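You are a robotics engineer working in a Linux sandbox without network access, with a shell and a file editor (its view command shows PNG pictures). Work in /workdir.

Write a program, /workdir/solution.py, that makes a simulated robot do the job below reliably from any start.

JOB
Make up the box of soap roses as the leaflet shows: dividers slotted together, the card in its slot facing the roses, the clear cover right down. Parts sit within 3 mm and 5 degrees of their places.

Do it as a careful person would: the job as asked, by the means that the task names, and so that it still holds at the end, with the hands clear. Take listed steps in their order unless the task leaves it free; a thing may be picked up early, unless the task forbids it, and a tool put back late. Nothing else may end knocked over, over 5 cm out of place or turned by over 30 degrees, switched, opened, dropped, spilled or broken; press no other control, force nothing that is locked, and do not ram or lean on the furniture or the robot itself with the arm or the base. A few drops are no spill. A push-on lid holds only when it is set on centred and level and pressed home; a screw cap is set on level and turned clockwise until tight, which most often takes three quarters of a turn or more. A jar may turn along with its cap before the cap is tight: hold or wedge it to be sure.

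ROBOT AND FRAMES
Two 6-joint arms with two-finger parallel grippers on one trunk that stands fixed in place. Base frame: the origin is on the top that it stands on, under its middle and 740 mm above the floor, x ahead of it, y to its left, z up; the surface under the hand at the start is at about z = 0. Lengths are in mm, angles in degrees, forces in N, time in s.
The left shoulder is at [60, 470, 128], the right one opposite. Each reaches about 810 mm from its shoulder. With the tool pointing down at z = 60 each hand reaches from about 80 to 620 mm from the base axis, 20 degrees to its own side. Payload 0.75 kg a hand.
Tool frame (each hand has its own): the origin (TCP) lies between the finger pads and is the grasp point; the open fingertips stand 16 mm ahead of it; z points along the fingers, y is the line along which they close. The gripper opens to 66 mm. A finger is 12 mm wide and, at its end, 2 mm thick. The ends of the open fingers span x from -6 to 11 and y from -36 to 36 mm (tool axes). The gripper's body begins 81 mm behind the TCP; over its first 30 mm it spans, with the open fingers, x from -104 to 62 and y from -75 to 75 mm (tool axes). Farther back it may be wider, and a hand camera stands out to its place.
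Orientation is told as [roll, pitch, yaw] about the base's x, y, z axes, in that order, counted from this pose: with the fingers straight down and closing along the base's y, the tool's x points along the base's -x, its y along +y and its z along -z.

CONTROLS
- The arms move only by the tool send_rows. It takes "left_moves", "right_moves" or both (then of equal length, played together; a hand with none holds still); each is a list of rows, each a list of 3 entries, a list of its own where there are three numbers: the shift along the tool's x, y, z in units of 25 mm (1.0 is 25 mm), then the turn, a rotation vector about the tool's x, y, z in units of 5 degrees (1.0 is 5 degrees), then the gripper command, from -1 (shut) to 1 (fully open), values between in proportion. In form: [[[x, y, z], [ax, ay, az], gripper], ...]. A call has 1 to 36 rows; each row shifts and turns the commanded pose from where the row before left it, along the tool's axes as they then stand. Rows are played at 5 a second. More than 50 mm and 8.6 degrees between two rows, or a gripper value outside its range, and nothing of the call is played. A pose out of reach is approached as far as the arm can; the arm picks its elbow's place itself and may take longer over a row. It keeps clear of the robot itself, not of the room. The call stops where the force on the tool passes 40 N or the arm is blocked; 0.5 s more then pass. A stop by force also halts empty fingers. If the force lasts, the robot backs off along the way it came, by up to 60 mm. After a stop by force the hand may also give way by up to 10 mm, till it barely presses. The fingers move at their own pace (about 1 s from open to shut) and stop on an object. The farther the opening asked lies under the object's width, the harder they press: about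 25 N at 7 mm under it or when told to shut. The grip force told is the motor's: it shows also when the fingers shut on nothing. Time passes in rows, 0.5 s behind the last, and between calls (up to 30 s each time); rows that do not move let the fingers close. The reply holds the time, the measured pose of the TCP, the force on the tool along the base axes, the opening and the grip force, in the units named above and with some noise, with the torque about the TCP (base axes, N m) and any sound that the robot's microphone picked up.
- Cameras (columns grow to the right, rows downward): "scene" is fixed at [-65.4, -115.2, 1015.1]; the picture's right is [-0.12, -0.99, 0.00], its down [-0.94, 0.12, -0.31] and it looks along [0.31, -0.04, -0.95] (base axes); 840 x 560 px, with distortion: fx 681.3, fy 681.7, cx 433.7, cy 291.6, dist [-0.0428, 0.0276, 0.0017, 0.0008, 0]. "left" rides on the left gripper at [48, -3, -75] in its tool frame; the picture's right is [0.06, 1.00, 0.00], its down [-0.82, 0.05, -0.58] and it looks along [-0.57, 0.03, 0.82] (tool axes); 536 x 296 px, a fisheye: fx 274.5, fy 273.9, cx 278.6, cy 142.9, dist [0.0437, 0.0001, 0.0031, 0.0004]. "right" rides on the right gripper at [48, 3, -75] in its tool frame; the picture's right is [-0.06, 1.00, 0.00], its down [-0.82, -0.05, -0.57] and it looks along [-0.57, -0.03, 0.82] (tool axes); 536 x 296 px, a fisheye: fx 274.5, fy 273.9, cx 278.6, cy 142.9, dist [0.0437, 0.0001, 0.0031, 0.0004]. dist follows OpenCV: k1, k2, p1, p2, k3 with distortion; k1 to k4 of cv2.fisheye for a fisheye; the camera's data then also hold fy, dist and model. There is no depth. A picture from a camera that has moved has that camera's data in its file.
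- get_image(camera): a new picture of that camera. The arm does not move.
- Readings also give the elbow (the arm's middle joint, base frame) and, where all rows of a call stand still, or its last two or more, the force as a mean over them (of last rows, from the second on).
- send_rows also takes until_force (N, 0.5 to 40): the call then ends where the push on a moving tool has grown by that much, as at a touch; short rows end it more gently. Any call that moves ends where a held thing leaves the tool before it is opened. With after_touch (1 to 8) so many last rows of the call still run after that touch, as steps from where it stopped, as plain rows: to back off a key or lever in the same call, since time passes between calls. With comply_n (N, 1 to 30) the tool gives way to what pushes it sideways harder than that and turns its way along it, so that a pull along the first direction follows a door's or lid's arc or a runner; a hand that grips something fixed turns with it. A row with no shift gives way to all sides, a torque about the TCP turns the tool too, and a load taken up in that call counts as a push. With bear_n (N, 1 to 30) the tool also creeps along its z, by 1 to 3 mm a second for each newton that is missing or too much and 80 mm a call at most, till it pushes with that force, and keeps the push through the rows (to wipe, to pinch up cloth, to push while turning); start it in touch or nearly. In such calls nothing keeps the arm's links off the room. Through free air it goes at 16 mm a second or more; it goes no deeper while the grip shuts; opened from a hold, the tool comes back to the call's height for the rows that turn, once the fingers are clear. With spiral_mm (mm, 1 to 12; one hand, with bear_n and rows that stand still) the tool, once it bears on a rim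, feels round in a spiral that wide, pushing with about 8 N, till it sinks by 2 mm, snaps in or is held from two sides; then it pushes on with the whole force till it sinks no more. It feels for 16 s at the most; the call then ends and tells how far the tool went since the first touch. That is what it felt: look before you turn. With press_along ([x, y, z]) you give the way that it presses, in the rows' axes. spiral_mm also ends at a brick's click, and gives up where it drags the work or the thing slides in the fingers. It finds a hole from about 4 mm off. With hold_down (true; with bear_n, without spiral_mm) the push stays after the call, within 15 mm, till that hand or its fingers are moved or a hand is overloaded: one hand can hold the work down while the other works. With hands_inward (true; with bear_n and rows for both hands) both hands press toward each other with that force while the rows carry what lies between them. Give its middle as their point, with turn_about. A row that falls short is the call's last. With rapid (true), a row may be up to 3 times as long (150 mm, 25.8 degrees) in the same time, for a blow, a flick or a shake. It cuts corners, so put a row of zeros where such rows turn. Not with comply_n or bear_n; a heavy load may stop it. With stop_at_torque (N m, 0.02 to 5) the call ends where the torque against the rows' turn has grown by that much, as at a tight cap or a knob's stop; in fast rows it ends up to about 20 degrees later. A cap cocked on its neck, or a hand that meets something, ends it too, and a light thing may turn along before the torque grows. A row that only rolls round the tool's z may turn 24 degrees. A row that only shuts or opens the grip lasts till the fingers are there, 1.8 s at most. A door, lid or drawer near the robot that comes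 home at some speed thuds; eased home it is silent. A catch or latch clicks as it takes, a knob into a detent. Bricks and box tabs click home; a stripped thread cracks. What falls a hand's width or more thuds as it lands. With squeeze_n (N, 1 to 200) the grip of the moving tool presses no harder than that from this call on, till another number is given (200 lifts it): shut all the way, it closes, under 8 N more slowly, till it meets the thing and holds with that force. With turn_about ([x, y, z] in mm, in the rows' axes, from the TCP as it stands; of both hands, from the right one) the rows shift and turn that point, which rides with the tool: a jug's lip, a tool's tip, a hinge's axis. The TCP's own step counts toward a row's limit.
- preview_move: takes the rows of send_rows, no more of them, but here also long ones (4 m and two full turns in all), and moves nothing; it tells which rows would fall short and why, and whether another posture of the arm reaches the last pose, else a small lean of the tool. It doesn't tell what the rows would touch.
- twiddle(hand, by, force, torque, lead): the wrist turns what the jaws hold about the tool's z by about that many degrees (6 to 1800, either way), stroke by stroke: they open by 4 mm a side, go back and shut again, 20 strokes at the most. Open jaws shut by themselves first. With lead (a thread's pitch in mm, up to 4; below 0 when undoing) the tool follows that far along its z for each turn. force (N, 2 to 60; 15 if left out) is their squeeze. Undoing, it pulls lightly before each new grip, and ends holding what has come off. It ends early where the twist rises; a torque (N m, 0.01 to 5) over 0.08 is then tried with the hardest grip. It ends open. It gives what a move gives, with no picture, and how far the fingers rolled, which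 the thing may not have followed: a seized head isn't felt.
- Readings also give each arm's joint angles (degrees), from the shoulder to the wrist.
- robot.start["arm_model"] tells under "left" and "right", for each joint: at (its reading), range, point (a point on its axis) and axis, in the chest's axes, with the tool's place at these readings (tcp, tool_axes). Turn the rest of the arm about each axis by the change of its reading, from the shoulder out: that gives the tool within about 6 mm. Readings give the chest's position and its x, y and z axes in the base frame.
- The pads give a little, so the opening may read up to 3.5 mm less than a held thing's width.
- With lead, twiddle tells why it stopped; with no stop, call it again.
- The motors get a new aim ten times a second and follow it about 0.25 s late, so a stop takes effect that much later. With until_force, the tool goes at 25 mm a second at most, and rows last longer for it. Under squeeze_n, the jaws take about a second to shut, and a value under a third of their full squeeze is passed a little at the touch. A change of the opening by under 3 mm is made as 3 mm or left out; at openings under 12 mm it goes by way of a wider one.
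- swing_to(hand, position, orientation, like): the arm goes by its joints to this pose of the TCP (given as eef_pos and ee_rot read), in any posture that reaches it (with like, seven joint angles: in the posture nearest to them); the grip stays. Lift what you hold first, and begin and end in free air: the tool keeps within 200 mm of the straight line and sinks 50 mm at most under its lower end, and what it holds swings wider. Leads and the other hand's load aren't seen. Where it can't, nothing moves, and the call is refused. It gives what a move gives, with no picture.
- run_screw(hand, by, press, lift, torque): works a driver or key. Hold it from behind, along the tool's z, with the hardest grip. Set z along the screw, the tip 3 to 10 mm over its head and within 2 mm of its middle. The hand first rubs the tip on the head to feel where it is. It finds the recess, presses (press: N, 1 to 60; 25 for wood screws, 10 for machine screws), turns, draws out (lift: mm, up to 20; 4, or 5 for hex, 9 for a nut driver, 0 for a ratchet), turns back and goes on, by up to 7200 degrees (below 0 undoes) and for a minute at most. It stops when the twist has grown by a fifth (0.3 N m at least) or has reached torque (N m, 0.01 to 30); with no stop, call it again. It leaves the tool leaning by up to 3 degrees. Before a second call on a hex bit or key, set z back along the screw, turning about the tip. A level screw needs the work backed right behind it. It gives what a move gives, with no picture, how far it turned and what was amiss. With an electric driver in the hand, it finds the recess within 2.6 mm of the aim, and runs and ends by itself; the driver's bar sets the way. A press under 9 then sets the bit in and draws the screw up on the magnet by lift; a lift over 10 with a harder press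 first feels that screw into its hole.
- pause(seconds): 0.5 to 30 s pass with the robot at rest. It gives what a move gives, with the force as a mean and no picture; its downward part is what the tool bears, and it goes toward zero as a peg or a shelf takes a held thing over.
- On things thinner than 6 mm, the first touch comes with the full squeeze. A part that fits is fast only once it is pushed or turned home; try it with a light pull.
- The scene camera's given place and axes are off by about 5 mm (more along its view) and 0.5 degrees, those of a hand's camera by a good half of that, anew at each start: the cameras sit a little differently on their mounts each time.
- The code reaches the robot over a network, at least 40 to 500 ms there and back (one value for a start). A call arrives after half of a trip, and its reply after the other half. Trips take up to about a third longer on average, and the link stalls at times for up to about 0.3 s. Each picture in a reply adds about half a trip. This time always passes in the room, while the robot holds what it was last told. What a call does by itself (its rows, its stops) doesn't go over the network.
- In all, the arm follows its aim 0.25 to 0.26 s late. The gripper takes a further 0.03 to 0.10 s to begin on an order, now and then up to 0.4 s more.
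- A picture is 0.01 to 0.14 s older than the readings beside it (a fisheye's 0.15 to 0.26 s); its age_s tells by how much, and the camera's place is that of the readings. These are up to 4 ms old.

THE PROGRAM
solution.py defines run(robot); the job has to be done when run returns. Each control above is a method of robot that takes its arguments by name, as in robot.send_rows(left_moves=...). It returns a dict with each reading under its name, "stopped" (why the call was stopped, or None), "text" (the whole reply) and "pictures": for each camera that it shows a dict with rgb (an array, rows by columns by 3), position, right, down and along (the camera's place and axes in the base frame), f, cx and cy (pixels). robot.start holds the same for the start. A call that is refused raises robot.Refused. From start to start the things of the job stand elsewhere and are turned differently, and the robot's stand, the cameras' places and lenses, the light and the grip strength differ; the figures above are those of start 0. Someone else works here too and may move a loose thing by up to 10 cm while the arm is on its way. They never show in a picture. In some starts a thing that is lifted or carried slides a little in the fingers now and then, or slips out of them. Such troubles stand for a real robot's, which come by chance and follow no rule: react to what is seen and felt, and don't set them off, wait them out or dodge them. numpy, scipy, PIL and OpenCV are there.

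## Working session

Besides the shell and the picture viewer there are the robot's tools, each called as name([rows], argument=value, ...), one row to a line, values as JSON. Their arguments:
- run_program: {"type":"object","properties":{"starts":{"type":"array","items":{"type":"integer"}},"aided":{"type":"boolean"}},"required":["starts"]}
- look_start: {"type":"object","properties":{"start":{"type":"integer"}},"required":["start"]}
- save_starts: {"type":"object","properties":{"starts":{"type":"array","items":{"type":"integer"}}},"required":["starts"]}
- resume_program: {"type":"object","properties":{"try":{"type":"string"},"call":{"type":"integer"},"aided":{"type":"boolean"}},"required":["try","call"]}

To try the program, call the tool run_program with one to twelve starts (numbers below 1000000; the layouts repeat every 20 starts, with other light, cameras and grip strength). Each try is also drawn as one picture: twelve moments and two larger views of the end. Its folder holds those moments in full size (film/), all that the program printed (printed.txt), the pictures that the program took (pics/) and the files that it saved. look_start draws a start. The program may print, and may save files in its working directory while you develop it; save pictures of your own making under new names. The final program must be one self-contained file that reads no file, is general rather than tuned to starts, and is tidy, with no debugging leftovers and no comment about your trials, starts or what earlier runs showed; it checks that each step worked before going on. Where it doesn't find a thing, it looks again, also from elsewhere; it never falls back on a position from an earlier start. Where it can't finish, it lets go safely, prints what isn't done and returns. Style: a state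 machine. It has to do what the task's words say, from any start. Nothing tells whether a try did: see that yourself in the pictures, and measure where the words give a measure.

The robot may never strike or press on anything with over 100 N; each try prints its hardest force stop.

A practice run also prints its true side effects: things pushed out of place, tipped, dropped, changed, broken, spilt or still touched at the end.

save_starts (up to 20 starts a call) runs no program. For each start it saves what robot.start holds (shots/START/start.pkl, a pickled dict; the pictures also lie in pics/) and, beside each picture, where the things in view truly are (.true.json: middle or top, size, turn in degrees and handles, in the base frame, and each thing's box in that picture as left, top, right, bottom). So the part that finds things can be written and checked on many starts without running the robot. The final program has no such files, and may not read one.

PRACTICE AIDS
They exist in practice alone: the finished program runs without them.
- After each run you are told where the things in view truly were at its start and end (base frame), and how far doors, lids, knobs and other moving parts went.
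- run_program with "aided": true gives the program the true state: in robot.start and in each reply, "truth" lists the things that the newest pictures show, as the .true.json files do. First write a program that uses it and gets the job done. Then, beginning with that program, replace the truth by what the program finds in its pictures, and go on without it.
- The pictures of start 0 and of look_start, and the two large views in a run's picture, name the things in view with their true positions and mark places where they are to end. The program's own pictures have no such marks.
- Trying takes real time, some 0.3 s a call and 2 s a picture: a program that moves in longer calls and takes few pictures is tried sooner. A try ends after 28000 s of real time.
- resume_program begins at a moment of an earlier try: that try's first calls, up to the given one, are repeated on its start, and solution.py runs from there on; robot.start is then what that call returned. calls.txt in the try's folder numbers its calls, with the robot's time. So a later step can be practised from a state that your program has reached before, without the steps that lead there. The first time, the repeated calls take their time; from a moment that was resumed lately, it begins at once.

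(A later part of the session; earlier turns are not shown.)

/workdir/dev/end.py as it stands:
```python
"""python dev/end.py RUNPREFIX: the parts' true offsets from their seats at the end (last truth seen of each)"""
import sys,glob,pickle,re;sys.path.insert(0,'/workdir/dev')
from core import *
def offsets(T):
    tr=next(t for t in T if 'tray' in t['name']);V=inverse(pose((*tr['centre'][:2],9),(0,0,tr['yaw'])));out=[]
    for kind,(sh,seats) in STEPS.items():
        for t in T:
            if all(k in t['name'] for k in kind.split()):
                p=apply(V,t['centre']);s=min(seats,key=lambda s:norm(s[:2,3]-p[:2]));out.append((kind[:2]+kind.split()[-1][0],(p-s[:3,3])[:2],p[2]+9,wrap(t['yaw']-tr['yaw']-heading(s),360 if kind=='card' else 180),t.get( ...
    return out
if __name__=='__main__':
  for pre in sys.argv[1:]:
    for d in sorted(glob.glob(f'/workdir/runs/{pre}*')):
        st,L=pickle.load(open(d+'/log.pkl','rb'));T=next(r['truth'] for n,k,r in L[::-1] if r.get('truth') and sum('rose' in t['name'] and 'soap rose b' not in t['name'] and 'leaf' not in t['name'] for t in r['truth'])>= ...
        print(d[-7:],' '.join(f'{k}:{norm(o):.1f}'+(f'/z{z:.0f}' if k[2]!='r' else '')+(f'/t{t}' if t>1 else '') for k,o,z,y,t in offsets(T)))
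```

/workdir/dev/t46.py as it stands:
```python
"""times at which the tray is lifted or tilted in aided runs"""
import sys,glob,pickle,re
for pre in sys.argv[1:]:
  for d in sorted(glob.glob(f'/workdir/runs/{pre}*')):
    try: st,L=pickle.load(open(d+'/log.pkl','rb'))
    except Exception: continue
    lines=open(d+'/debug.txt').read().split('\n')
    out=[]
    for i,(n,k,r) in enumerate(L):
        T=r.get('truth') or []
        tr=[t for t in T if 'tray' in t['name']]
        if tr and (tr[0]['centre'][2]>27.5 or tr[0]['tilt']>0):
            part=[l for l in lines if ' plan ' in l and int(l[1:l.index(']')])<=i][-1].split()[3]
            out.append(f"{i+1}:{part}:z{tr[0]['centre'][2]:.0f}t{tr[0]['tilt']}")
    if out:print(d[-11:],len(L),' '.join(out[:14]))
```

run_program(starts=[312,313,314,315,316,317,318,319,321,323,329,330], aided=true)

```text
start 312: the program ran to its end; ended at 1071 s after 502 calls; force stops 0; side effects: none; picture: runs/029_start312/film.png
truly, at the start (base frame, mm): gift tray middle [260.0, -139.0, 27.0], turned -16.0 degrees; long divider middle [442.0, -141.0, 23.0], turned -91.0 degrees; short divider middle [401.0, 10.0, 23.0], turned -1.0 degrees; short divider middle [402.0, 60.0, 23.0], turned -1.0 degrees; pink soap rose middle [246.0, 14.0, 30.0], turned -91.0 degrees; purple soap rose middle [248.0, 84.0, 29.0], turned -41.0 degrees; pink soap rose middle [250.0, 154.0, 30.0], turned 9.0 degrees; purple soap rose middle [320.0, 152.0, 29.0], turned 59.0 degrees; pink soap rose middle [455.0, 149.0, 30.0], turned 109.0 degrees; purple soap rose middle [388.0, 151.0, 29.0], turned 159.0 degrees; message card middle [435.0, -356.0, 38.0], turned -91.0 degrees; clear cover middle [296.0, -421.0, 52.0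], turned -146.0 degrees; soap rose board middle [337.0, -138.0, 9.0], turned -91.0 degrees; soap rose leaflet middle [609.0, -159.0, 133.0], turned -90.0 degrees; kraft stock box middle [688.0, 204.0, 23.0], turned -88.0 degrees; kraft stock box middle [688.0, 296.0, 23.0], turned -94.0 degrees
truly, at the end (base frame, mm): gift tray middle [258.0, -134.0, 27.0], turned -19.0 degrees; long divider middle [257.0, -137.0, 33.0], turned 161.0 degrees; short divider middle [287.0, -147.0, 33.0], turned 71.0 degrees; short divider middle [227.0, -127.0, 33.0], turned -109.0 degrees; pink soap rose middle [328.0, -126.0, 40.0], turned -65.0 degrees; purple soap rose middle [306.0, -189.0, 39.0], turned -1.0 degrees; pink soap rose middle [208.0, -86.0, 39.0], turned -55.0 degrees; purple soap rose middle [267.0, -106.0, 39.0], turned -22.0 degrees; pink soap rose middle [247.0, -167.0, 40.0], turned 45.0 degrees; purple soap rose middle [188.0, -146.0, 39.0], turned 4.0 degrees; message card middle [277.0, -73.0, 48.0], turned -19.0 degrees; clear cover middle [259.0, -134.0, 62.0], turned 161.0 degrees; soap rose board middle [337.0, -138.0, 9.0], turned -91.0 degrees
The box is made up.

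start 313: the program ran to its end; ended at 1005 s after 474 calls; force stops 0; side effects: none; picture: runs/029_start313/film.png
truly, at the start (base frame, mm): gift tray middle [293.0, -189.0, 27.0], turned -88.0 degrees; long divider middle [462.0, -158.0, 23.0], turned -88.0 degrees; short divider middle [412.0, -9.0, 23.0], turned 2.0 degrees; short divider middle [410.0, 41.0, 23.0], turned 2.0 degrees; pink soap rose middle [257.0, -15.0, 30.0], turned -88.0 degrees; purple soap rose middle [254.0, 55.0, 29.0], turned -38.0 degrees; pink soap rose middle [252.0, 125.0, 30.0], turned 12.0 degrees; purple soap rose middle [322.0, 128.0, 29.0], turned 62.0 degrees; pink soap rose middle [457.0, 132.0, 30.0], turned 112.0 degrees; purple soap rose middle [390.0, 130.0, 29.0], turned 162.0 degrees; message card middle [468.0, -373.0, 38.0], turned -88.0 degrees; clear cover middle [319.0, -472.0, 52.0], turned -125.0 degrees; soap rose board middle [357.0, -161.0, 9.0], turned -88.0 degrees; soap rose leaflet middle [622.0, -110.0, 133.0], turned -89.0 degrees; kraft stock box middle [688.0, 204.0, 23.0], turned -88.0 degrees; kraft stock box middle [688.0, 296.0, 23.0], turned -94.0 degrees
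truly, at the end (base frame, mm): gift tray middle [294.0, -189.0, 27.0], turned -88.0 degrees; long divider middle [291.0, -189.0, 33.0], turned 92.0 degrees; short divider middle [290.0, -158.0, 33.0], turned 2.0 degrees; short divider middle [292.0, -221.0, 33.0], turned 2.0 degrees; pink soap rose middle [259.0, -190.0, 40.0], turned -41.0 degrees; purple soap rose middle [262.0, -253.0, 39.0], turned -7.0 degrees; pink soap rose middle [325.0, -250.0, 40.0], turned -90.0 degrees; purple soap rose middle [321.0, -188.0, 39.0], turned -40.0 degrees; pink soap rose middle [321.0, -126.0, 40.0], turned -22.0 degrees; purple soap rose middle [256.0, -128.0, 39.0], turned 119.0 degrees; message card middle [360.0, -188.0, 48.0], turned -88.0 degrees; clear cover middle [294.0, -190.0, 62.0], turned 92.0 degrees; soap rose board middle [357.0, -161.0, 9.0], turned -88.0 degrees
The box is made up.

start 314: the program ran to its end; ended at 1372 s after 662 calls; force stops 0; side effects: none; picture: runs/029_start314/film.png
truly, at the start (base frame, mm): gift tray middle [282.0, -201.0, 27.0], turned 27.0 degrees; long divider middle [458.0, -168.0, 23.0], turned -89.0 degrees; short divider middle [411.0, -18.0, 23.0], turned 1.0 degrees; short divider middle [410.0, 32.0, 23.0], turned 1.0 degrees; pink soap rose middle [256.0, -20.0, 30.0], turned -89.0 degrees; purple soap rose middle [255.0, 50.0, 29.0], turned -39.0 degrees; pink soap rose middle [254.0, 120.0, 30.0], turned 11.0 degrees; purple soap rose middle [324.0, 121.0, 29.0], turned 61.0 degrees; pink soap rose middle [460.0, 137.0, 30.0], turned 7.0 degrees; purple soap rose middle [392.0, 121.0, 29.0], turned 161.0 degrees; message card middle [459.0, -383.0, 38.0], turned -89.0 degrees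; clear cover middle [331.0, -404.0, 52.0], turned 1.0 degrees; soap rose board middle [353.0, -169.0, 9.0], turned -89.0 degrees; soap rose leaflet middle [611.0, -131.0, 133.0], turned -90.0 degrees; kraft stock box middle [688.0, 204.0, 23.0], turned -88.0 degrees; kraft stock box middle [688.0, 296.0, 23.0], turned -94.0 degrees
truly, at the end (base frame, mm): gift tray middle [289.0, -217.0, 27.0], turned 29.0 degrees; long divider middle [290.0, -220.0, 33.0], turned -151.0 degrees; short divider middle [318.0, -205.0, 33.0], turned 119.0 degrees; short divider middle [263.0, -235.0, 33.0], turned -61.0 degrees; pink soap rose middle [306.0, -248.0, 40.0], turned -105.0 degrees; purple soap rose middle [361.0, -216.0, 39.0], turned 122.0 degrees; pink soap rose middle [219.0, -222.0, 39.0], turned -65.0 degrees; purple soap rose middle [275.0, -192.0, 39.0], turned 164.0 degrees; pink soap rose middle [330.0, -161.0, 39.0], turned 173.0 degrees; purple soap rose middle [250.0, -278.0, 39.0], turned 145.0 degrees; message card middle [258.0, -161.0, 48.0], turned 30.0 degrees; clear cover middle [290.0, -217.0, 62.0], turned 29.0 degrees; soap rose board middle [353.0, -170.0, 9.0], turned -89.0 degrees
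Not done: the card does not sit exactly in its place.

start 315: the program ran to its end; ended at 1272 s after 569 calls; force stops 0; side effects: none; picture: runs/029_start315/film.png
truly, at the start (base frame, mm): gift tray middle [224.0, -132.0, 27.0], turned -149.0 degrees; long divider middle [411.0, -110.0, 23.0], turned -89.0 degrees; short divider middle [364.0, 39.0, 23.0], turned 1.0 degrees; short divider middle [363.0, 89.0, 23.0], turned 1.0 degrees; pink soap rose middle [209.0, 37.0, 30.0], turned -89.0 degrees; purple soap rose middle [208.0, 107.0, 29.0], turned -39.0 degrees; pink soap rose middle [207.0, 177.0, 30.0], turned 11.0 degrees; purple soap rose middle [277.0, 178.0, 29.0], turned 61.0 degrees; pink soap rose middle [412.0, 180.0, 30.0], turned 111.0 degrees; purple soap rose middle [345.0, 179.0, 29.0], turned 161.0 degrees; message card middle [412.0, -325.0, 38.0], turned -89.0 degrees; clear cover middle [284.0, -347.0, 52.0], turned 1.0 degrees; soap rose board middle [306.0, -112.0, 9.0], turned -89.0 degrees; soap rose leaflet middle [567.0, -148.0, 133.0], turned -91.0 degrees; kraft stock box middle [638.0, 254.0, 23.0], turned -88.0 degrees
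truly, at the end (base frame, mm): gift tray middle [225.0, -139.0, 27.0], turned -148.0 degrees; long divider middle [223.0, -137.0, 33.0], turned -148.0 degrees; short divider middle [196.0, -154.0, 33.0], turned -58.0 degrees; short divider middle [250.0, -120.0, 33.0], turned -58.0 degrees; pink soap rose middle [293.0, -130.0, 40.0], turned -101.0 degrees; purple soap rose middle [154.0, -142.0, 39.0], turned -126.0 degrees; pink soap rose middle [207.0, -110.0, 40.0], turned -91.0 degrees; purple soap rose middle [240.0, -164.0, 39.0], turned -133.0 degrees; pink soap rose middle [188.0, -198.0, 39.0], turned 96.0 degrees; purple soap rose middle [258.0, -77.0, 39.0], turned 61.0 degrees; message card middle [260.0, -194.0, 48.0], turned -148.0 degrees; clear cover middle [225.0, -139.0, 62.0], turned 32.0 degrees; soap rose board middle [305.0, -111.0, 9.0], turned -89.0 degrees
The box is made up.

start 316: the program ran to its end; ended at 955 s after 498 calls; force stops 0; side effects: none; picture: runs/029_start316/film.png
truly, at the start (base frame, mm): gift tray middle [277.0, -76.0, 27.0], turned -178.0 degrees; long divider middle [450.0, -99.0, 23.0], turned -89.0 degrees; short divider middle [403.0, 50.0, 23.0], turned 1.0 degrees; short divider middle [402.0, 100.0, 23.0], turned 1.0 degrees; pink soap rose middle [248.0, 48.0, 30.0], turned -89.0 degrees; purple soap rose middle [247.0, 118.0, 29.0], turned -39.0 degrees; pink soap rose middle [245.0, 188.0, 30.0], turned 11.0 degrees; purple soap rose middle [315.0, 189.0, 29.0], turned 61.0 degrees; pink soap rose middle [450.0, 191.0, 30.0], turned 111.0 degrees; purple soap rose middle [383.0, 190.0, 29.0], turned 161.0 degrees; message card middle [453.0, -314.0, 38.0], turned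 -89.0 degrees; clear cover middle [307.0, -422.0, 51.0], turned -37.0 degrees; soap rose board middle [346.0, -101.0, 9.0], turned -89.0 degrees; soap rose leaflet middle [603.0, -96.0, 133.0], turned -88.0 degrees
truly, at the end (base frame, mm): gift tray middle [279.0, -77.0, 27.0], turned -178.0 degrees; long divider middle [279.0, -74.0, 33.0], turned -178.0 degrees; short divider middle [247.0, -75.0, 33.0], turned -88.0 degrees; short divider middle [310.0, -73.0, 33.0], turned -88.0 degrees; pink soap rose middle [344.0, -104.0, 40.0], turned 31.0 degrees; purple soap rose middle [341.0, -39.0, 39.0], turned -82.0 degrees; pink soap rose middle [217.0, -107.0, 39.0], turned -29.0 degrees; purple soap rose middle [280.0, -106.0, 39.0], turned 17.0 degrees; pink soap rose middle [279.0, -43.0, 40.0], turned -22.0 degrees; purple soap rose middle [216.0, -45.0, 39.0], turned -149.0 degrees; message card middle [282.0, -141.0, 48.0], turned -179.0 degrees; clear cover middle [279.0, -78.0, 62.0], turned 2.0 degrees; soap rose board middle [345.0, -100.0, 9.0], turned -89.0 degrees
The box is made up.

start 317: the program ran to its end; ended at 1027 s after 451 calls; force stops 0; side effects: none; picture: runs/029_start317/film.png
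truly, at the start (base frame, mm): gift tray middle [326.0, -192.0, 27.0], turned -72.0 degrees; long divider middle [453.0, -170.0, 23.0], turned -91.0 degrees; short divider middle [412.0, -19.0, 23.0], turned -1.0 degrees; short divider middle [413.0, 31.0, 23.0], turned -1.0 degrees; pink soap rose middle [257.0, -15.0, 30.0], turned -91.0 degrees; purple soap rose middle [259.0, 55.0, 29.0], turned -41.0 degrees; pink soap rose middle [260.0, 125.0, 30.0], turned 9.0 degrees; purple soap rose middle [330.0, 123.0, 29.0], turned 59.0 degrees; pink soap rose middle [465.0, 120.0, 30.0], turned 109.0 degrees; purple soap rose middle [398.0, 122.0, 29.0], turned 159.0 degrees; message card middle [446.0, -385.0, 38.0], turned -91.0 degrees; clear cover middle [317.0, -401.0, 52.0], turned -1.0 degrees; soap rose board middle [348.0, -167.0, 9.0], turned -91.0 degrees; soap rose leaflet middle [611.0, -141.0, 133.0], turned -88.0 degrees; kraft stock box middle [688.0, 204.0, 23.0], turned -88.0 degrees; kraft stock box middle [688.0, 296.0, 23.0], turned -94.0 degrees
truly, at the end (base frame, mm): gift tray middle [331.0, -192.0, 27.0], turned -72.0 degrees; long divider middle [329.0, -193.0, 33.0], turned 108.0 degrees; short divider middle [319.0, -164.0, 33.0], turned 18.0 degrees; short divider middle [338.0, -223.0, 33.0], turned 18.0 degrees; pink soap rose middle [298.0, -203.0, 40.0], turned 59.0 degrees; purple soap rose middle [318.0, -263.0, 39.0], turned 7.0 degrees; pink soap rose middle [380.0, -244.0, 40.0], turned 86.0 degrees; purple soap rose middle [358.0, -184.0, 39.0], turned 62.0 degrees; pink soap rose middle [339.0, -125.0, 40.0], turned -9.0 degrees; purple soap rose middle [279.0, -145.0, 39.0], turned -48.0 degrees; message card middle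 [392.0, -173.0, 48.0], turned -71.0 degrees; clear cover middle [333.0, -193.0, 62.0], turned -72.0 degrees; soap rose board middle [348.0, -168.0, 9.0], turned -91.0 degrees
The box is made up.

start 318: the program ran to its end; ended at 1028 s after 484 calls; force stops 0; side effects: none; picture: runs/029_start318/film.png
truly, at the start (base frame, mm): gift tray middle [327.0, -168.0, 27.0], turned -93.0 degrees; long divider middle [456.0, -137.0, 23.0], turned -90.0 degrees; short divider middle [412.0, 14.0, 23.0], turned 0.0 degrees; short divider middle [413.0, 64.0, 23.0], turned 0.0 degrees; pink soap rose middle [257.0, 15.0, 30.0], turned -90.0 degrees; purple soap rose middle [258.0, 85.0, 29.0], turned -40.0 degrees; pink soap rose middle [259.0, 155.0, 30.0], turned 10.0 degrees; purple soap rose middle [329.0, 154.0, 29.0], turned 60.0 degrees; pink soap rose middle [464.0, 153.0, 30.0], turned 110.0 degrees; purple soap rose middle [397.0, 154.0, 29.0], turned 160.0 degrees; message card middle [453.0, -352.0, 38.0], turned -90.0 degrees; clear cover middle [324.0, -371.0, 52.0], turned 0.0 degrees; soap rose board middle [351.0, -136.0, 9.0], turned -90.0 degrees; soap rose leaflet middle [613.0, -113.0, 133.0], turned -90.0 degrees; kraft stock box middle [688.0, 254.0, 23.0], turned -88.0 degrees
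truly, at the end (base frame, mm): gift tray middle [332.0, -162.0, 27.0], turned -93.0 degrees; long divider middle [329.0, -162.0, 33.0], turned 87.0 degrees; short divider middle [328.0, -193.0, 33.0], turned -3.0 degrees; short divider middle [331.0, -130.0, 33.0], turned -3.0 degrees; pink soap rose middle [359.0, -226.0, 40.0], turned 57.0 degrees; purple soap rose middle [294.0, -223.0, 39.0], turned -74.0 degrees; pink soap rose middle [366.0, -102.0, 40.0], turned 144.0 degrees; purple soap rose middle [361.0, -164.0, 39.0], turned -153.0 degrees; pink soap rose middle [298.0, -161.0, 40.0], turned 59.0 degrees; purple soap rose middle [301.0, -98.0, 39.0], turned 113.0 degrees; message card middle [397.0, -166.0, 48.0], turned -93.0 degrees; clear cover middle [332.0, -163.0, 62.0], turned -93.0 degrees; soap rose board middle [351.0, -136.0, 9.0], turned -90.0 degrees
The box is made up.

start 319: the program ran to its end; ended at 1058 s after 509 calls; force stops 0; side effects: none; picture: runs/029_start319/film.png
truly, at the start (base frame, mm): gift tray middle [298.0, -150.0, 27.0], turned -90.0 degrees; long divider middle [445.0, -150.0, 23.0], turned -90.0 degrees; short divider middle [400.0, 0.0, 23.0], turned 0.0 degrees; short divider middle [400.0, 50.0, 23.0], turned 0.0 degrees; pink soap rose middle [245.0, 0.0, 30.0], turned -90.0 degrees; purple soap rose middle [245.0, 70.0, 29.0], turned -40.0 degrees; pink soap rose middle [245.0, 140.0, 30.0], turned 10.0 degrees; purple soap rose middle [315.0, 140.0, 29.0], turned 60.0 degrees; pink soap rose middle [450.0, 140.0, 30.0], turned 110.0 degrees; purple soap rose middle [383.0, 140.0, 29.0], turned 160.0 degrees; message card middle [444.0, -365.0, 38.0], turned -90.0 degrees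; clear cover middle [294.0, -470.0, 52.0], turned -124.0 degrees; soap rose board middle [340.0, -150.0, 9.0], turned -90.0 degrees; soap rose leaflet middle [621.0, -220.0, 133.0], turned -90.0 degrees
truly, at the end (base frame, mm): gift tray middle [302.0, -145.0, 27.0], turned -90.0 degrees; long divider middle [300.0, -145.0, 33.0], turned -90.0 degrees; short divider middle [300.0, -113.0, 33.0], turned 0.0 degrees; short divider middle [300.0, -176.0, 33.0], turned 0.0 degrees; pink soap rose middle [268.0, -145.0, 40.0], turned -45.0 degrees; purple soap rose middle [270.0, -203.0, 40.0], turned 151.0 degrees; pink soap rose middle [332.0, -208.0, 40.0], turned 70.0 degrees; purple soap rose middle [331.0, -144.0, 39.0], turned -149.0 degrees; pink soap rose middle [331.0, -82.0, 40.0], turned -21.0 degrees; purple soap rose middle [268.0, -83.0, 39.0], turned 115.0 degrees; message card middle [366.0, -145.0, 48.0], turned -89.0 degrees; clear cover middle [303.0, -145.0, 62.0], turned 90.0 degrees; soap rose board middle [340.0, -150.0, 9.0], turned -90.0 degrees
The box is made up.

start 321: the program ran to its end; ended at 932 s after 481 calls; force stops 0; side effects: none; picture: runs/029_start321/film.png
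truly, at the start (base frame, mm): gift tray middle [267.0, -125.0, 27.0], turned 40.0 degrees; long divider middle [450.0, -85.0, 23.0], turned -92.0 degrees; short divider middle [410.0, 66.0, 23.0], turned -2.0 degrees; short divider middle [412.0, 116.0, 23.0], turned -2.0 degrees; pink soap rose middle [255.0, 72.0, 30.0], turned -92.0 degrees; purple soap rose middle [258.0, 141.0, 29.0], turned -42.0 degrees; pink soap rose middle [260.0, 211.0, 30.0], turned 8.0 degrees; purple soap rose middle [330.0, 209.0, 29.0], turned 58.0 degrees; pink soap rose middle [465.0, 204.0, 30.0], turned 108.0 degrees; purple soap rose middle [398.0, 207.0, 29.0], turned 158.0 degrees; message card middle [441.0, -300.0, 38.0], turned -92.0 degrees; clear cover middle [298.0, -368.0, 52.0], turned 180.0 degrees; soap rose board middle [345.0, -82.0, 9.0], turned -92.0 degrees; soap rose leaflet middle [613.0, -53.0, 133.0], turned -89.0 degrees
truly, at the end (base frame, mm): gift tray middle [268.0, -128.0, 27.0], turned 40.0 degrees; long divider middle [270.0, -130.0, 33.0], turned 40.0 degrees; short divider middle [246.0, -151.0, 33.0], turned -50.0 degrees; short divider middle [295.0, -110.0, 33.0], turned -50.0 degrees; pink soap rose middle [202.0, -146.0, 39.0], turned -141.0 degrees; purple soap rose middle [250.0, -107.0, 39.0], turned -33.0 degrees; pink soap rose middle [298.0, -64.0, 39.0], turned -87.0 degrees; purple soap rose middle [243.0, -194.0, 39.0], turned -128.0 degrees; pink soap rose middle [292.0, -154.0, 40.0], turned 100.0 degrees; purple soap rose middle [339.0, -114.0, 39.0], turned 157.0 degrees; message card middle [226.0, -78.0, 48.0], turned 40.0 degrees; clear cover middle [269.0, -128.0, 62.0], turned -140.0 degrees; soap rose board middle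 [344.0, -81.0, 9.0], turned -92.0 degrees
The box is made up.

start 323: the program ran to its end; ended at 1012 s after 567 calls; force stops 0; side effects: none; picture: runs/029_start323/film.png
truly, at the start (base frame, mm): gift tray middle [278.0, -33.0, 27.0], turned -98.0 degrees; long divider middle [424.0, -53.0, 23.0], turned -98.0 degrees; short divider middle [400.0, 101.0, 23.0], turned -8.0 degrees; short divider middle [407.0, 151.0, 23.0], turned -8.0 degrees; pink soap rose middle [247.0, 123.0, 30.0], turned -98.0 degrees; purple soap rose middle [256.0, 192.0, 29.0], turned -48.0 degrees; pink soap rose middle [266.0, 262.0, 30.0], turned 2.0 degrees; purple soap rose middle [335.0, 252.0, 29.0], turned 52.0 degrees; pink soap rose middle [469.0, 233.0, 30.0], turned 102.0 degrees; purple soap rose middle [403.0, 242.0, 29.0], turned 152.0 degrees; message card middle [393.0, -266.0, 38.0], turned -98.0 degrees; clear cover middle [240.0, -287.0, 52.0], turned 78.0 degrees; soap rose board middle [320.0, -39.0, 9.0], turned -98.0 degrees; soap rose leaflet middle [620.0, -37.0, 133.0], turned -88.0 degrees
truly, at the end (base frame, mm): gift tray middle [279.0, -35.0, 27.0], turned -98.0 degrees; long divider middle [276.0, -35.0, 33.0], turned -98.0 degrees; short divider middle [272.0, -66.0, 33.0], turned -8.0 degrees; short divider middle [281.0, -4.0, 33.0], turned 172.0 degrees; pink soap rose middle [299.0, -100.0, 40.0], turned 54.0 degrees; purple soap rose middle [307.0, -38.0, 39.0], turned 154.0 degrees; pink soap rose middle [317.0, 22.0, 40.0], turned 40.0 degrees; purple soap rose middle [254.0, 32.0, 39.0], turned 84.0 degrees; pink soap rose middle [245.0, -31.0, 40.0], turned 141.0 degrees; purple soap rose middle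 [237.0, -93.0, 39.0], turned 99.0 degrees; message card middle [344.0, -45.0, 48.0], turned -98.0 degrees; clear cover middle [280.0, -36.0, 62.0], turned 82.0 degrees
The box is made up.

start 329: the program ran to its end; ended at 1046 s after 495 calls; force stops 0; side effects: none; picture: runs/029_start329/film.png
truly, at the start (base frame, mm): gift tray middle [317.0, -156.0, 27.0], turned -88.0 degrees; long divider middle [464.0, -151.0, 23.0], turned -88.0 degrees; short divider middle [414.0, -2.0, 23.0], turned 2.0 degrees; short divider middle [413.0, 48.0, 23.0], turned 2.0 degrees; pink soap rose middle [260.0, -7.0, 30.0], turned -88.0 degrees; purple soap rose middle [257.0, 62.0, 29.0], turned -38.0 degrees; pink soap rose middle [255.0, 132.0, 30.0], turned 12.0 degrees; purple soap rose middle [325.0, 135.0, 29.0], turned 62.0 degrees; pink soap rose middle [460.0, 139.0, 30.0], turned 112.0 degrees; purple soap rose middle [393.0, 137.0, 29.0], turned 162.0 degrees; message card middle [470.0, -366.0, 38.0], turned -88.0 degrees; clear cover middle [308.0, -395.0, 52.0], turned -175.0 degrees; soap rose board middle [359.0, -154.0, 9.0], turned -88.0 degrees; soap rose leaflet middle [620.0, -150.0, 133.0], turned -90.0 degrees; kraft stock box middle [688.0, 204.0, 23.0], turned -88.0 degrees; kraft stock box middle [688.0, 296.0, 23.0], turned -94.0 degrees
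truly, at the end (base frame, mm): gift tray middle [319.0, -157.0, 27.0], turned -88.0 degrees; long divider middle [316.0, -157.0, 33.0], turned 92.0 degrees; short divider middle [315.0, -125.0, 33.0], turned 2.0 degrees; short divider middle [317.0, -188.0, 33.0], turned 2.0 degrees; pink soap rose middle [284.0, -158.0, 40.0], turned 135.0 degrees; purple soap rose middle [287.0, -219.0, 39.0], turned -23.0 degrees; pink soap rose middle [349.0, -218.0, 40.0], turned 73.0 degrees; purple soap rose middle [347.0, -155.0, 39.0], turned -148.0 degrees; pink soap rose middle [346.0, -93.0, 40.0], turned 68.0 degrees; purple soap rose middle [282.0, -95.0, 39.0], turned 118.0 degrees; message card middle [382.0, -156.0, 48.0], turned -88.0 degrees; clear cover middle [319.0, -157.0, 62.0], turned 92.0 degrees; soap rose board middle [359.0, -155.0, 9.0], turned -88.0 degrees
The box is made up.

start 330: the program ran to its end; ended at 989 s after 505 calls; force stops 0; side effects: none; picture: runs/029_start330/film.png
truly, at the start (base frame, mm): gift tray middle [272.0, -123.0, 27.0], turned -19.0 degrees; long divider middle [447.0, -75.0, 23.0], turned -90.0 degrees; short divider middle [402.0, 75.0, 23.0], turned 0.0 degrees; short divider middle [402.0, 125.0, 23.0], turned 0.0 degrees; pink soap rose middle [247.0, 75.0, 30.0], turned -90.0 degrees; purple soap rose middle [247.0, 145.0, 29.0], turned -40.0 degrees; pink soap rose middle [247.0, 215.0, 30.0], turned 10.0 degrees; purple soap rose middle [317.0, 215.0, 29.0], turned 60.0 degrees; pink soap rose middle [452.0, 215.0, 30.0], turned 110.0 degrees; purple soap rose middle [385.0, 215.0, 29.0], turned 160.0 degrees; message card middle [446.0, -290.0, 38.0], turned -90.0 degrees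; clear cover middle [298.0, -361.0, 52.0], turned -177.0 degrees; soap rose board middle [342.0, -75.0, 9.0], turned -90.0 degrees; soap rose leaflet middle [611.0, -36.0, 133.0], turned -89.0 degrees; kraft stock box middle [688.0, 304.0, 23.0], turned -88.0 degrees; kraft stock box middle [688.0, 396.0, 23.0], turned -94.0 degrees
truly, at the end (base frame, mm): gift tray middle [273.0, -126.0, 27.0], turned -18.0 degrees; long divider middle [272.0, -129.0, 33.0], turned -18.0 degrees; short divider middle [242.0, -119.0, 33.0], turned -108.0 degrees; short divider middle [302.0, -138.0, 33.0], turned -108.0 degrees; pink soap rose middle [262.0, -159.0, 40.0], turned -19.0 degrees; purple soap rose middle [282.0, -100.0, 39.0], turned -88.0 degrees; pink soap rose middle [223.0, -79.0, 40.0], turned -54.0 degrees; purple soap rose middle [202.0, -139.0, 39.0], turned 178.0 degrees; pink soap rose middle [343.0, -118.0, 40.0], turned -48.0 degrees; purple soap rose middle [321.0, -181.0, 39.0], turned 171.0 degrees; message card middle [294.0, -65.0, 48.0], turned -19.0 degrees; clear cover middle [274.0, -127.0, 62.0], turned 162.0 degrees; soap rose board middle [342.0, -75.0, 9.0], turned -90.0 degrees
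The box is made up.
```

```bash
cd /workdir && export OMP_NUM_THREADS=1 OPENBLAS_NUM_THREADS=1; python dev/end.py 029; grep -H '!!' runs/029_*/debug.txt | cut -c1-200; python dev/t46.py 029
```

```text
tart312 lod:0.2/z33 shd:0.2/z33 shd:0.5/z33 cac:1.9/z48 pir:1.5 pir:0.1 pir:0.4 pur:1.4 pur:0.7 pur:1.1 coc:1.0/z62
tart313 lod:0.1/z33 shd:0.4/z33 shd:0.4/z33 cac:2.4/z48/t3 pir:0.2 pir:1.0 pir:1.0 pur:0.8 pur:2.0 pur:1.1 coc:1.0/z62
tart314 lod:0.6/z33 shd:0.6/z33 shd:0.1/z33 cac:0.0/z48 pir:0.4 pir:0.9 pir:0.1 pur:1.1 pur:0.4 pur:0.9 coc:1.0/z62
tart315 lod:0.7/z33 shd:1.1/z33 shd:0.3/z33 cac:1.3/z48 pir:0.8 pir:0.9 pir:1.5 pur:1.2 pur:0.5 pur:2.2 coc:0.0/z62
tart316 lod:0.1/z33 shd:0.4/z33 shd:0.4/z33 cac:0.8/z48 pir:1.0 pir:1.2 pir:1.6 pur:0.9 pur:0.0 pur:1.4 coc:1.0/z62
tart317 lod:0.9/z33 shd:1.2/z33 shd:0.2/z33 cac:0.8/z48 pir:0.3 pir:2.2 pir:1.9 pur:0.9 pur:1.1 pur:2.2 coc:2.2/z62
tart318 lod:0.2/z33 shd:0.7/z33 shd:0.5/z33 cac:1.3/z48 pir:1.4 pir:2.2 pir:1.3 pur:0.3 pur:0.5 pur:1.0 coc:1.0/z62
tart319 lod:1.0/z33 shd:1.1/z33 shd:1.1/z33 cac:0.0/z48 pir:1.0 pir:1.0 pir:0.0 pur:5.8/t73 pur:1.0 pur:1.4 coc:1.0/z62
tart321 lod:0.3/z33 shd:0.5/z33 shd:0.9/z33 cac:1.3/z48/t2 pir:0.9 pir:1.3 pir:1.7 pur:1.4 pur:1.5 pur:0.4 coc:1.0/z62
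tart323 lod:0.4/z33 shd:0.4/z33 shd:0.8/z33 cac:2.0/z48 pir:1.4 pir:1.4 pir:1.1 pur:1.3 pur:0.9 pur:1.5 coc:1.4/z62
tart329 lod:0.1/z33 shd:0.6/z33 shd:0.6/z33 cac:1.6/z48 pir:0.2 pir:1.5 pir:0.2 pur:2.3 pur:1.4 pur:0.3 coc:0.0/z62
tart330 lod:0.2/z33 shd:0.2/z33 shd:0.6/z33 cac:1.2/z48 pir:0.3 pir:1.0 pir:1.1 pur:1.6 pur:0.9 pur:2.5 coc:1.4/z62
runs/029_start314/debug.txt:[314] !! the card has caught on an edge
runs/029_start315/debug.txt:[105] !! the short divider 1 does not go right down
runs/029_start318/debug.txt:[190] !! the pink rose 1 is not where it should be
runs/029_start319/debug.txt:[297] !! the purple rose 2 is not where it should be
runs/029_start323/debug.txt:[152] !! the short divider 1 has caught on an edge
runs/029_start330/debug.txt:[107] !! the short divider 1 has caught on an edge
29_start312 502 486:cover:z29t2 487:cover:z32t5 488:cover:z32t5
```

```bash
cd /workdir && cat src/j_job.py
```

```text
# ---------------------------------------------------------------- the job

TOLERANCE = 3.0
MOST_TROUBLES = 7       # with one part
MOST_CORRECTIONS = 3
NUDGE = STANDING * 1.0  # how far the tray may be pushed as a part goes in


def slack(name):
    """How a part may shift and turn in the fingers."""
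    if is_rose(name):
        return np.r_[0.6, 0.6, 3, 0, 0, 0]
    if name == "card":
        return np.r_[2, 0.2, 2, 0.2, 3, 0.4]
    return np.r_[2, 0.5, 2, 0.8, 3, 0.8] if name == "cover" else np.r_[2, 0.5, 2, 1.5, 3, 0.6]


def play(name):
    """How a part may shift and turn as it is let go."""
    if is_rose(name):
        return np.r_[2, 2, 0.1, 0, 0, 0]
    if name == "card":
        return np.r_[1.5, 1, 0.1, 2, 0.1, 0.7]
    return np.r_[1, 1, 2, 1, 1, 0.7] if name == "cover" else np.r_[1, 1, 2, 2, 1.5, 0.7]


def ends(name):
    """The points by which a plate's or the cover's place is judged."""
    return lattice((-SHAPES[name].length / 2, SHAPES[name].length / 2), [0], [29 * (name == "card")])


class Job(Planner):
    """The state machine: each state is a method that returns the next state."""

    def __init__(self, robot):
        super().__init__(robot)
        self.refused = robot.Refused
        self.seats = {}         # the parts that are in, with their seats
        self.task = None
        self.watchers = []      # the arms whose cameras look at the seat
        self.tray_lost = True
        self.last_seen = []     # where the missing parts last were
        self.troubles, self.corrections = collections.Counter(), collections.Counter()
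        self.flaws = set()      # the parts that could not be brought near enough to their seats
        self.reviews_left = 0   # tries at measuring the roses since the last one went in
        self.trouble = None

    def run(self):
        state = self.get_ready
        while state:
            say("==", state.__name__)  #D
            try:
                state = state()
            except (Trouble, self.refused) as trouble:
                self.trouble = trouble
                say("!!", trouble)  #D
                state = self.recover

    @property
    def handling(self):
        return HANDLING[KIND[self.task.name]]

    @property
    def waiting(self):
        return [name for name in KIND if name not in self.seats]

    # ------------------------------------------------------------ states

    def get_ready(self):
        """Measures the cameras of the hands for which that has not been done."""
        for hand, arm in self.arms.items():
            if self.world.sigma(hand)[12:15].max() > 1:
                self.measure_mount(arm)
        return self.search

    def search(self):
        """Finds the tray and whatever part is missing."""
        self.unknown = TALLEST
        if self.tray_lost:
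            self.find_tray()
            self.tray_lost = False
        if any(self.held(hand) for hand in HANDS):
            self.unknown = BOARD_TOP + 10
            return self.carry if self.task.direct else self.relay
        if self.missing():
            self.survey(self.last_seen)
        if not self.clips:
            self.inspect("right", "long divider")
            T = self.standing("long divider")
            self.board = T @ turn(z=180 * (T[0, 1] < 0))
            self.clips = [(self.world.pose(name), SHAPES[name]) for name in KIND
                          if not is_rose(name) and name != "cover"]
        self.last_seen, self.unknown = [], BOARD_TOP + 10
        return self.choose

    def choose(self):
        """Settles on the next part, its seat, the hand and the grip."""
        if not self.waiting:
            return self.finish
        if self.waiting == ["cover"] and self.reviews_left:
            return self.review
        kind = KIND[self.waiting[0]]
        names = [name for name in self.waiting if KIND[name] == kind]
        seats = [seat for seat in STEPS[kind][1] if not any(seat is taken for taken in self.seats.values())]
        for name in names:
            if self.world.holders[name] == "tray":
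                place = self.world.grip(name)[:2, 3]
                names, seats = [name], [min(seats, key=lambda seat: norm(seat[:2, 3] - place))]
                break
        self.unrest = min(3, max(self.troubles[name] for name in names))
        self.task = self.plan(names, seats)
        return self.pick

    def pick(self):
        """Grips the part and lifts it."""
        world, task, handling, name = self.world, self.task, self.handling, self.task.name
        arm = self.take_turn(task.hand)
        self.inspect(task.hand, name)
        opening = self.approach(name)
        _, spin = self.stance(arm, self.gauge(arm, [name]), self.standing(name), handling, task.grip, opening)
        if spin is None:
            raise Trouble(f"the {name} cannot be gripped as planned")

        def target(height):
            return raised(self.standing(name) @ spin @ task.grip, height)

        arm.jaws = opening
        self.travel(arm, target(HOVER))
        if self.confirm([arm.picture()], name, STANDING * 0.5) is False:
            raise Lost(name)
        report("before grip", world, name)  #D
        arm.move(target(20), speed=GENTLE)
        arm.settle(target(20), within=1.0)
        self.lower(arm, target, (9, 0), free=True)
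        arm.settle(target(0), within=1.5, tries=3)
        say("at grip", arm.miss(target(0)))  #D
        arm.set_jaws(0, squeeze_n=handling.squeeze)
        say("shut", arm.opening, arm.miss(target(0)))  #D
        if not handling.holds(arm.opening):
            self.withdraw(arm, opening)
            raise Lost(name)
        off = twist(task.grip @ inverse(arm.tool) @ self.standing(name) @ spin)
        world.put(name, inverse(task.grip) @ pose6(off * (1, 0, 1, 0, 1, 0)), slack(name) * 0.4, task.hand)
        world.fixtures.discard(name)
        self.lift(arm, 25)
        self.confirm([arm.picture()], name)
        report("lifted", world, name)  #D
        return self.carry if task.direct else self.relay

    def relay(self):
        """Sets a rose down where the other hand can take it."""
        task = self.task
        arm = self.take_turn(task.hand)
        T = self.relay_place(task)
        say("relay at", T[:3, 3])  #D
        self.set_down(arm, T)
        return self.choose

    def carry(self):
        """Brings the part over its seat, and has the other camera watch."""
        task, handling, name = self.task, self.handling, self.task.name
        arm = self.take_turn(task.hand)
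        _, spin = self.stance(arm, self.gauge(arm, load=False), self.world.pose("tray") @ task.seat, handling,
                              task.grip, handling.release)
        if spin is None:
            raise OutOfReach(f"the {name} cannot be brought to its seat")
        task.end = task.seat @ spin
        if name == "cover":     # it has to pass behind the card's top edge
            self.travel(arm, self.over_seat(80, back=3))
        else:
            self.travel(arm, self.over_seat(handling.entry + 22))
        self.watchers = [arm] if is_rose(name) else [*self.watch(arm), arm]
        self.sight(slack(name))
        return self.line_up

    def line_up(self):
        """Lines the part up just over the mouth of its seat."""
        name, arm = self.task.name, self.arms[self.task.hand]
        foot, entry = self.world.grip(name)[:3, 3], self.handling.entry
        arm.move(self.over_seat(entry + 9), speed=GENTLE)
        arm.settle(self.over_seat(entry + 9), foot, 1.0, 3)
        self.sight(slack(name) * 0.3)
        self.lower(arm, self.over_seat, [entry + 3], free=True)
        arm.settle(self.over_seat(entry + 3), foot)
        return self.set_in if is_rose(name) else self.slide_in

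    def set_in(self):
        """Stands a rose in the middle of its cell."""
        name, arm = self.task.name, self.arms[self.task.hand]
        foot = self.world.grip(name)[:3, 3]
        self.lower(arm, self.over_seat, (22, 13, 5), free=True)
        arm.settle(self.over_seat(4), foot, 0.6, 4)
        for height in (0, -2.5):
            self.lower(arm, self.over_seat, [height])
            if arm.miss(self.over_seat(0), foot)[2] < 2:
                break
        place = apply(inverse(self.world.pose("tray")), self.world.pose(name)[:3, 3])
        report("release", self.world, name)  #D
        self.world.put(name, pose((*place[:2], FLOOR)), play(name) * 0.3, "tray")
        return self.draw_out

    def draw_out(self):
        """Takes the fingers out of a rose's cell. If they cannot then open, the tray has come up on them."""
        arm = self.arms[self.task.hand]
        down, gap = arm.tool, self.gauge(arm, [self.task.name])
        roomy = [opening for opening in ROSE.release - np.r_[0, 1.5] if gap(down, opening) > 1.5]
        for opening in (max(roomy, default=ROSE.release - 3), ROSE.width + 2):
            say("let go", opening, gap(down, opening))  #D
            self.withdraw(arm, opening)
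            if arm.open_wide():
                return self.check
            self.lower(arm, lambda height: raised(down, height), (25, 10, 2))
        arm.set_jaws(ROSE.width)
        raise Trouble("the fingers stick in the tray")

    def slide_in(self):
        """Lowers a part along its guides, and lets go when it is seen to be down; the card drops home."""
        name, arm = self.task.name, self.arms[self.task.hand]
        foot, heights = self.world.grip(name)[:3, 3], np.linspace(self.handling.entry - 2, -1, 6)
        self.lower(arm, self.over_seat, heights[:3])
        grip = self.world.grip(name)
        self.sight(slack(name) * 0.5, NUDGE, self.watchers[:1])
        slip = apply(inverse(grip) @ self.world.grip(name), ends(name)) - ends(name)
        say("slip", slip[:, 2])  #D
        wedging = "divider" in name and slip[:, 2].max() > 2.6
        if wedging or self.misfit(name, raised(self.task.end, heights[2])) > 7.5:
            raise Trouble(f"the {name} has caught on an edge")
        self.lower(arm, self.over_seat, heights[3:5])
        for depth in (0,) if name == "card" else (1, 3.5, 6):
            self.lower(arm, self.over_seat, [-depth])
            if not 0.7 < arm.miss(self.over_seat(0), foot)[2] < 5:
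                break
        self.sight(slack(name) * 0.5, NUDGE)
        if self.misfit(name, self.task.end) > 5:
            raise Trouble(f"the {name} does not go right down")
        T = self.task.end if name == "card" else inverse(self.world.pose("tray")) @ self.world.pose(name)
        self.world.put(name, T, play(name), "tray")
        self.withdraw(arm, self.handling.release)
        arm.open_wide()
        return self.check

    def check(self):
        """Measures how the part sits now that it is free; the card has to be seen face on for that."""
        task, name = self.task, self.task.name
        try:
            self.sight(play(name) * (0.5 if is_rose(name) else 1), NUDGE)
            sure = name != "card"
        except Lost:
            sure = False
        if not sure:
            self.inspect(task.hand, name)
        if self.sits(name, task.end, 2.6 if is_rose(name) else 3.2):
            self.seats[name] = task.seat
            if "divider" in name:
                self.world.fixtures.add(name)
        self.reviews_left = 2 * is_rose(name)
        return self.choose

    def review(self):
        """Measures all the roses once more before the cover goes on."""
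        self.reviews_left -= 1
        centre = self.spot("tray")
        pictures = [look(nearer_hand(centre), centre, 240, 0) for look in (self.view, self.second_view)]
        self.track(pictures, "tray", NUDGE)
        for name in filter(is_rose, KIND):
            if self.confirm(pictures, name, play(name) * 0.4) is False:
                raise Lost(name)
            report("review", self.world, name)  #D
            if not self.sits(name, self.seats[name], 1.8 + 0.3 * self.corrections[name]):
                del self.seats[name]
        self.reviews_left = 0
        return self.choose

    def recover(self):
        """Backs off after a trouble, and notes what has to be looked for."""
        name = self.task.name if self.task else None
        self.troubles[name] += 1
        self.unrest = min(3, self.troubles[name])
        lost = [self.trouble.name] if isinstance(self.trouble, Lost) else []
        arm = self.arms[self.task.hand] if self.task else None
        if arm and self.held(arm.hand):
            lost = [other for other in lost if other != name] if self.handling.holds(arm.opening) else [name]
        for other in lost:
            if other == "tray":
                self.tray_lost = True
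            else:
                self.last_seen.append(self.spot(other) * (1, 1, 0))
                self.world.forget(other)
                self.seats.pop(other, None)
        if arm and arm.tool[2, 3] < 150:
            with contextlib.suppress(Trouble, self.refused):
                self.lift(arm, 30)
        return self.get_ready if self.troubles[name] < MOST_TROUBLES else self.finish

    def finish(self):
        """Puts down what is still in a hand, takes the hands away, and tells what is not done."""
        for hand, arm in self.arms.items():
            with contextlib.suppress(Trouble, self.refused):
                if self.held(hand):
                    self.put_aside(self.take_turn(hand))
        for hand in HANDS:
            with contextlib.suppress(Trouble, self.refused):
                self.park(hand)
        for name in self.flaws:
            print(f"Not done: the {name} does not sit exactly in its place.")
        if self.waiting:
            print(f"Not done: {', '.join(self.waiting)} ({self.trouble}).")
        elif not self.flaws:
            print("The box is made up.")

    # ------------------------------------------------------------ measuring

    def inspect(self, hand, name):
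        """Measures a part from close by, and again from other sides while that leaves a doubt."""
        seated, tried, thing, there = self.world.holders[name] == "tray", [], name, None
        while there is None and len(tried) < 3:
            picture = self.close_up(hand, name, self.world.pose(name), tried)
            tried.append(heading(self.arms[hand].tool @ DOWN))
            thing, there = "tray", not seated or self.confirm([picture], "tray", NUDGE)
            if there:
                thing, there = name, self.confirm([picture], name, play(name) if seated else STANDING * 2)
        if not there:
            raise Lost(thing)

    def track(self, pictures, name, shift):
        if not self.confirm(pictures, name, shift):
            raise Lost(name)

    def sight(self, shift, tray_shift=NUDGE * 0.3, arms=None):
        """Measures the tray and the task's part afresh."""
        pictures = [arm.picture() for arm in arms or self.watchers]
        self.track(pictures, "tray", tray_shift)
        self.track(pictures, self.task.name, shift)
        report("sight", self.world, self.task.name)  #D

    def watch(self, arm):
        """Brings the other hand's camera to where it sees the part go in, if there is such a place."""
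        watcher, T = self.arms[OTHER[arm.hand]], self.world.pose("tray") @ self.task.seat
        point = apply(T, middle(self.task.name) + (0, 0, 15))
        way = point - watcher.chain.shoulder
        yaws = np.degrees(np.arctan2(way[1], way[0])) + np.arange(-70, 71, 10)
        across = np.abs(wrap(yaws - heading(T), 180))
        for least, most in [(30, 66)] * (self.task.name == "cover") + [(30, 90), (15, 90)]:
            with contextlib.suppress(OutOfReach):
                self.aim_camera(watcher, point, 300, 60, yaws[(across > least) & (across <= most)], 15)
                return [watcher]
        return []

    def misfit(self, name, seat):
        """How far a part's ends are from a seat in the tray; the ways in which it is not guided count most."""
        T = inverse(self.world.pose("tray")) @ self.world.pose(name)
        if is_rose(name):
            return norm((T - seat)[:2, 3])
        held = self.world.holders[name] in HANDS    # a card that is held may have gone down beside its pocket
        weights = {"cover": (0.4, 0.4, 1), "card": (1.8, 1.5 if held else 0.9, 1)}.get(name, 1)
        return norm((apply(T, ends(name)) - apply(seat, ends(name))) * weights).max()

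    def sits(self, name, seat, limit):
        """Whether a part is to stay as it is: it is within the limit of its seat, or cannot be taken up again."""
        misfit = self.misfit(name, seat)
        say("misfit", name, misfit)  #D
        self.flaws.discard(name)
        if misfit > limit and self.corrections[name] < MOST_CORRECTIONS:
            with contextlib.suppress(OutOfReach):
                self.plan([name], [seat])
                self.corrections[name] += 1
                return False
        if misfit > max(limit, TOLERANCE):
            self.flaws.add(name)
        return True

    # ------------------------------------------------------------ moving a part

    def over_seat(self, height, back=0):
        """The tool's pose that holds the task's part so high above its seat."""
        T = self.world.pose("tray") @ pose((0, back, height)) @ self.task.end
        return T @ inverse(self.world.grip(self.task.name))

    @staticmethod
    def lower(arm, target, heights, free=False):
        for height in heights:
            stopped = arm.move(target(height), speed=SLOW, free=free)
            say("down", height, arm.miss(target(height))[:3].round(1))  #D
            if stopped or arm.miss(target(height))[2] > 10:
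                raise Trouble(f"the {arm.hand} hand is held up on its way down")

    def lift(self, arm, height, speed=SLOW):
        T = self.above(arm, arm.tool, arm.tool[2, 3] + height)
        if T is None or arm.move(T, speed=speed, free=speed > SLOW):
            raise Trouble(f"the {arm.hand} hand did not come up freely")

    def withdraw(self, arm, opening):
        arm.set_jaws(opening)
        self.lift(arm, 12)
        self.lift(arm, 35, GENTLE)

    def set_down(self, arm, T):
        name = self.held(arm.hand)
        down = T @ inverse(self.world.grip(name))
        self.travel(arm, raised(down, 25))
        self.lower(arm, lambda height: raised(down, height), (12, 4, -2))
        self.world.put(name, T, doubt(name))
        self.withdraw(arm, HANDLING[KIND[name]].approach)

    def put_aside(self, arm):
        """Sets what the hand holds on the roomiest part of the board that it reaches."""
        name = self.held(arm.hand)
        grid, room = self.free_places(name)
        gap = self.gauge(arm, load=False)
        for point in grid[np.argsort(-room)[:400:8]]:
            _, spin = self.stance(arm, gap, pose(point), self.handling, self.task.grip, self.handling.approach)
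            if spin is not None:
                return self.set_down(arm, pose(point) @ spin)
        raise OutOfReach(f"there is no place to put the {name} down")


def run(robot):
    Job(robot).run()
```

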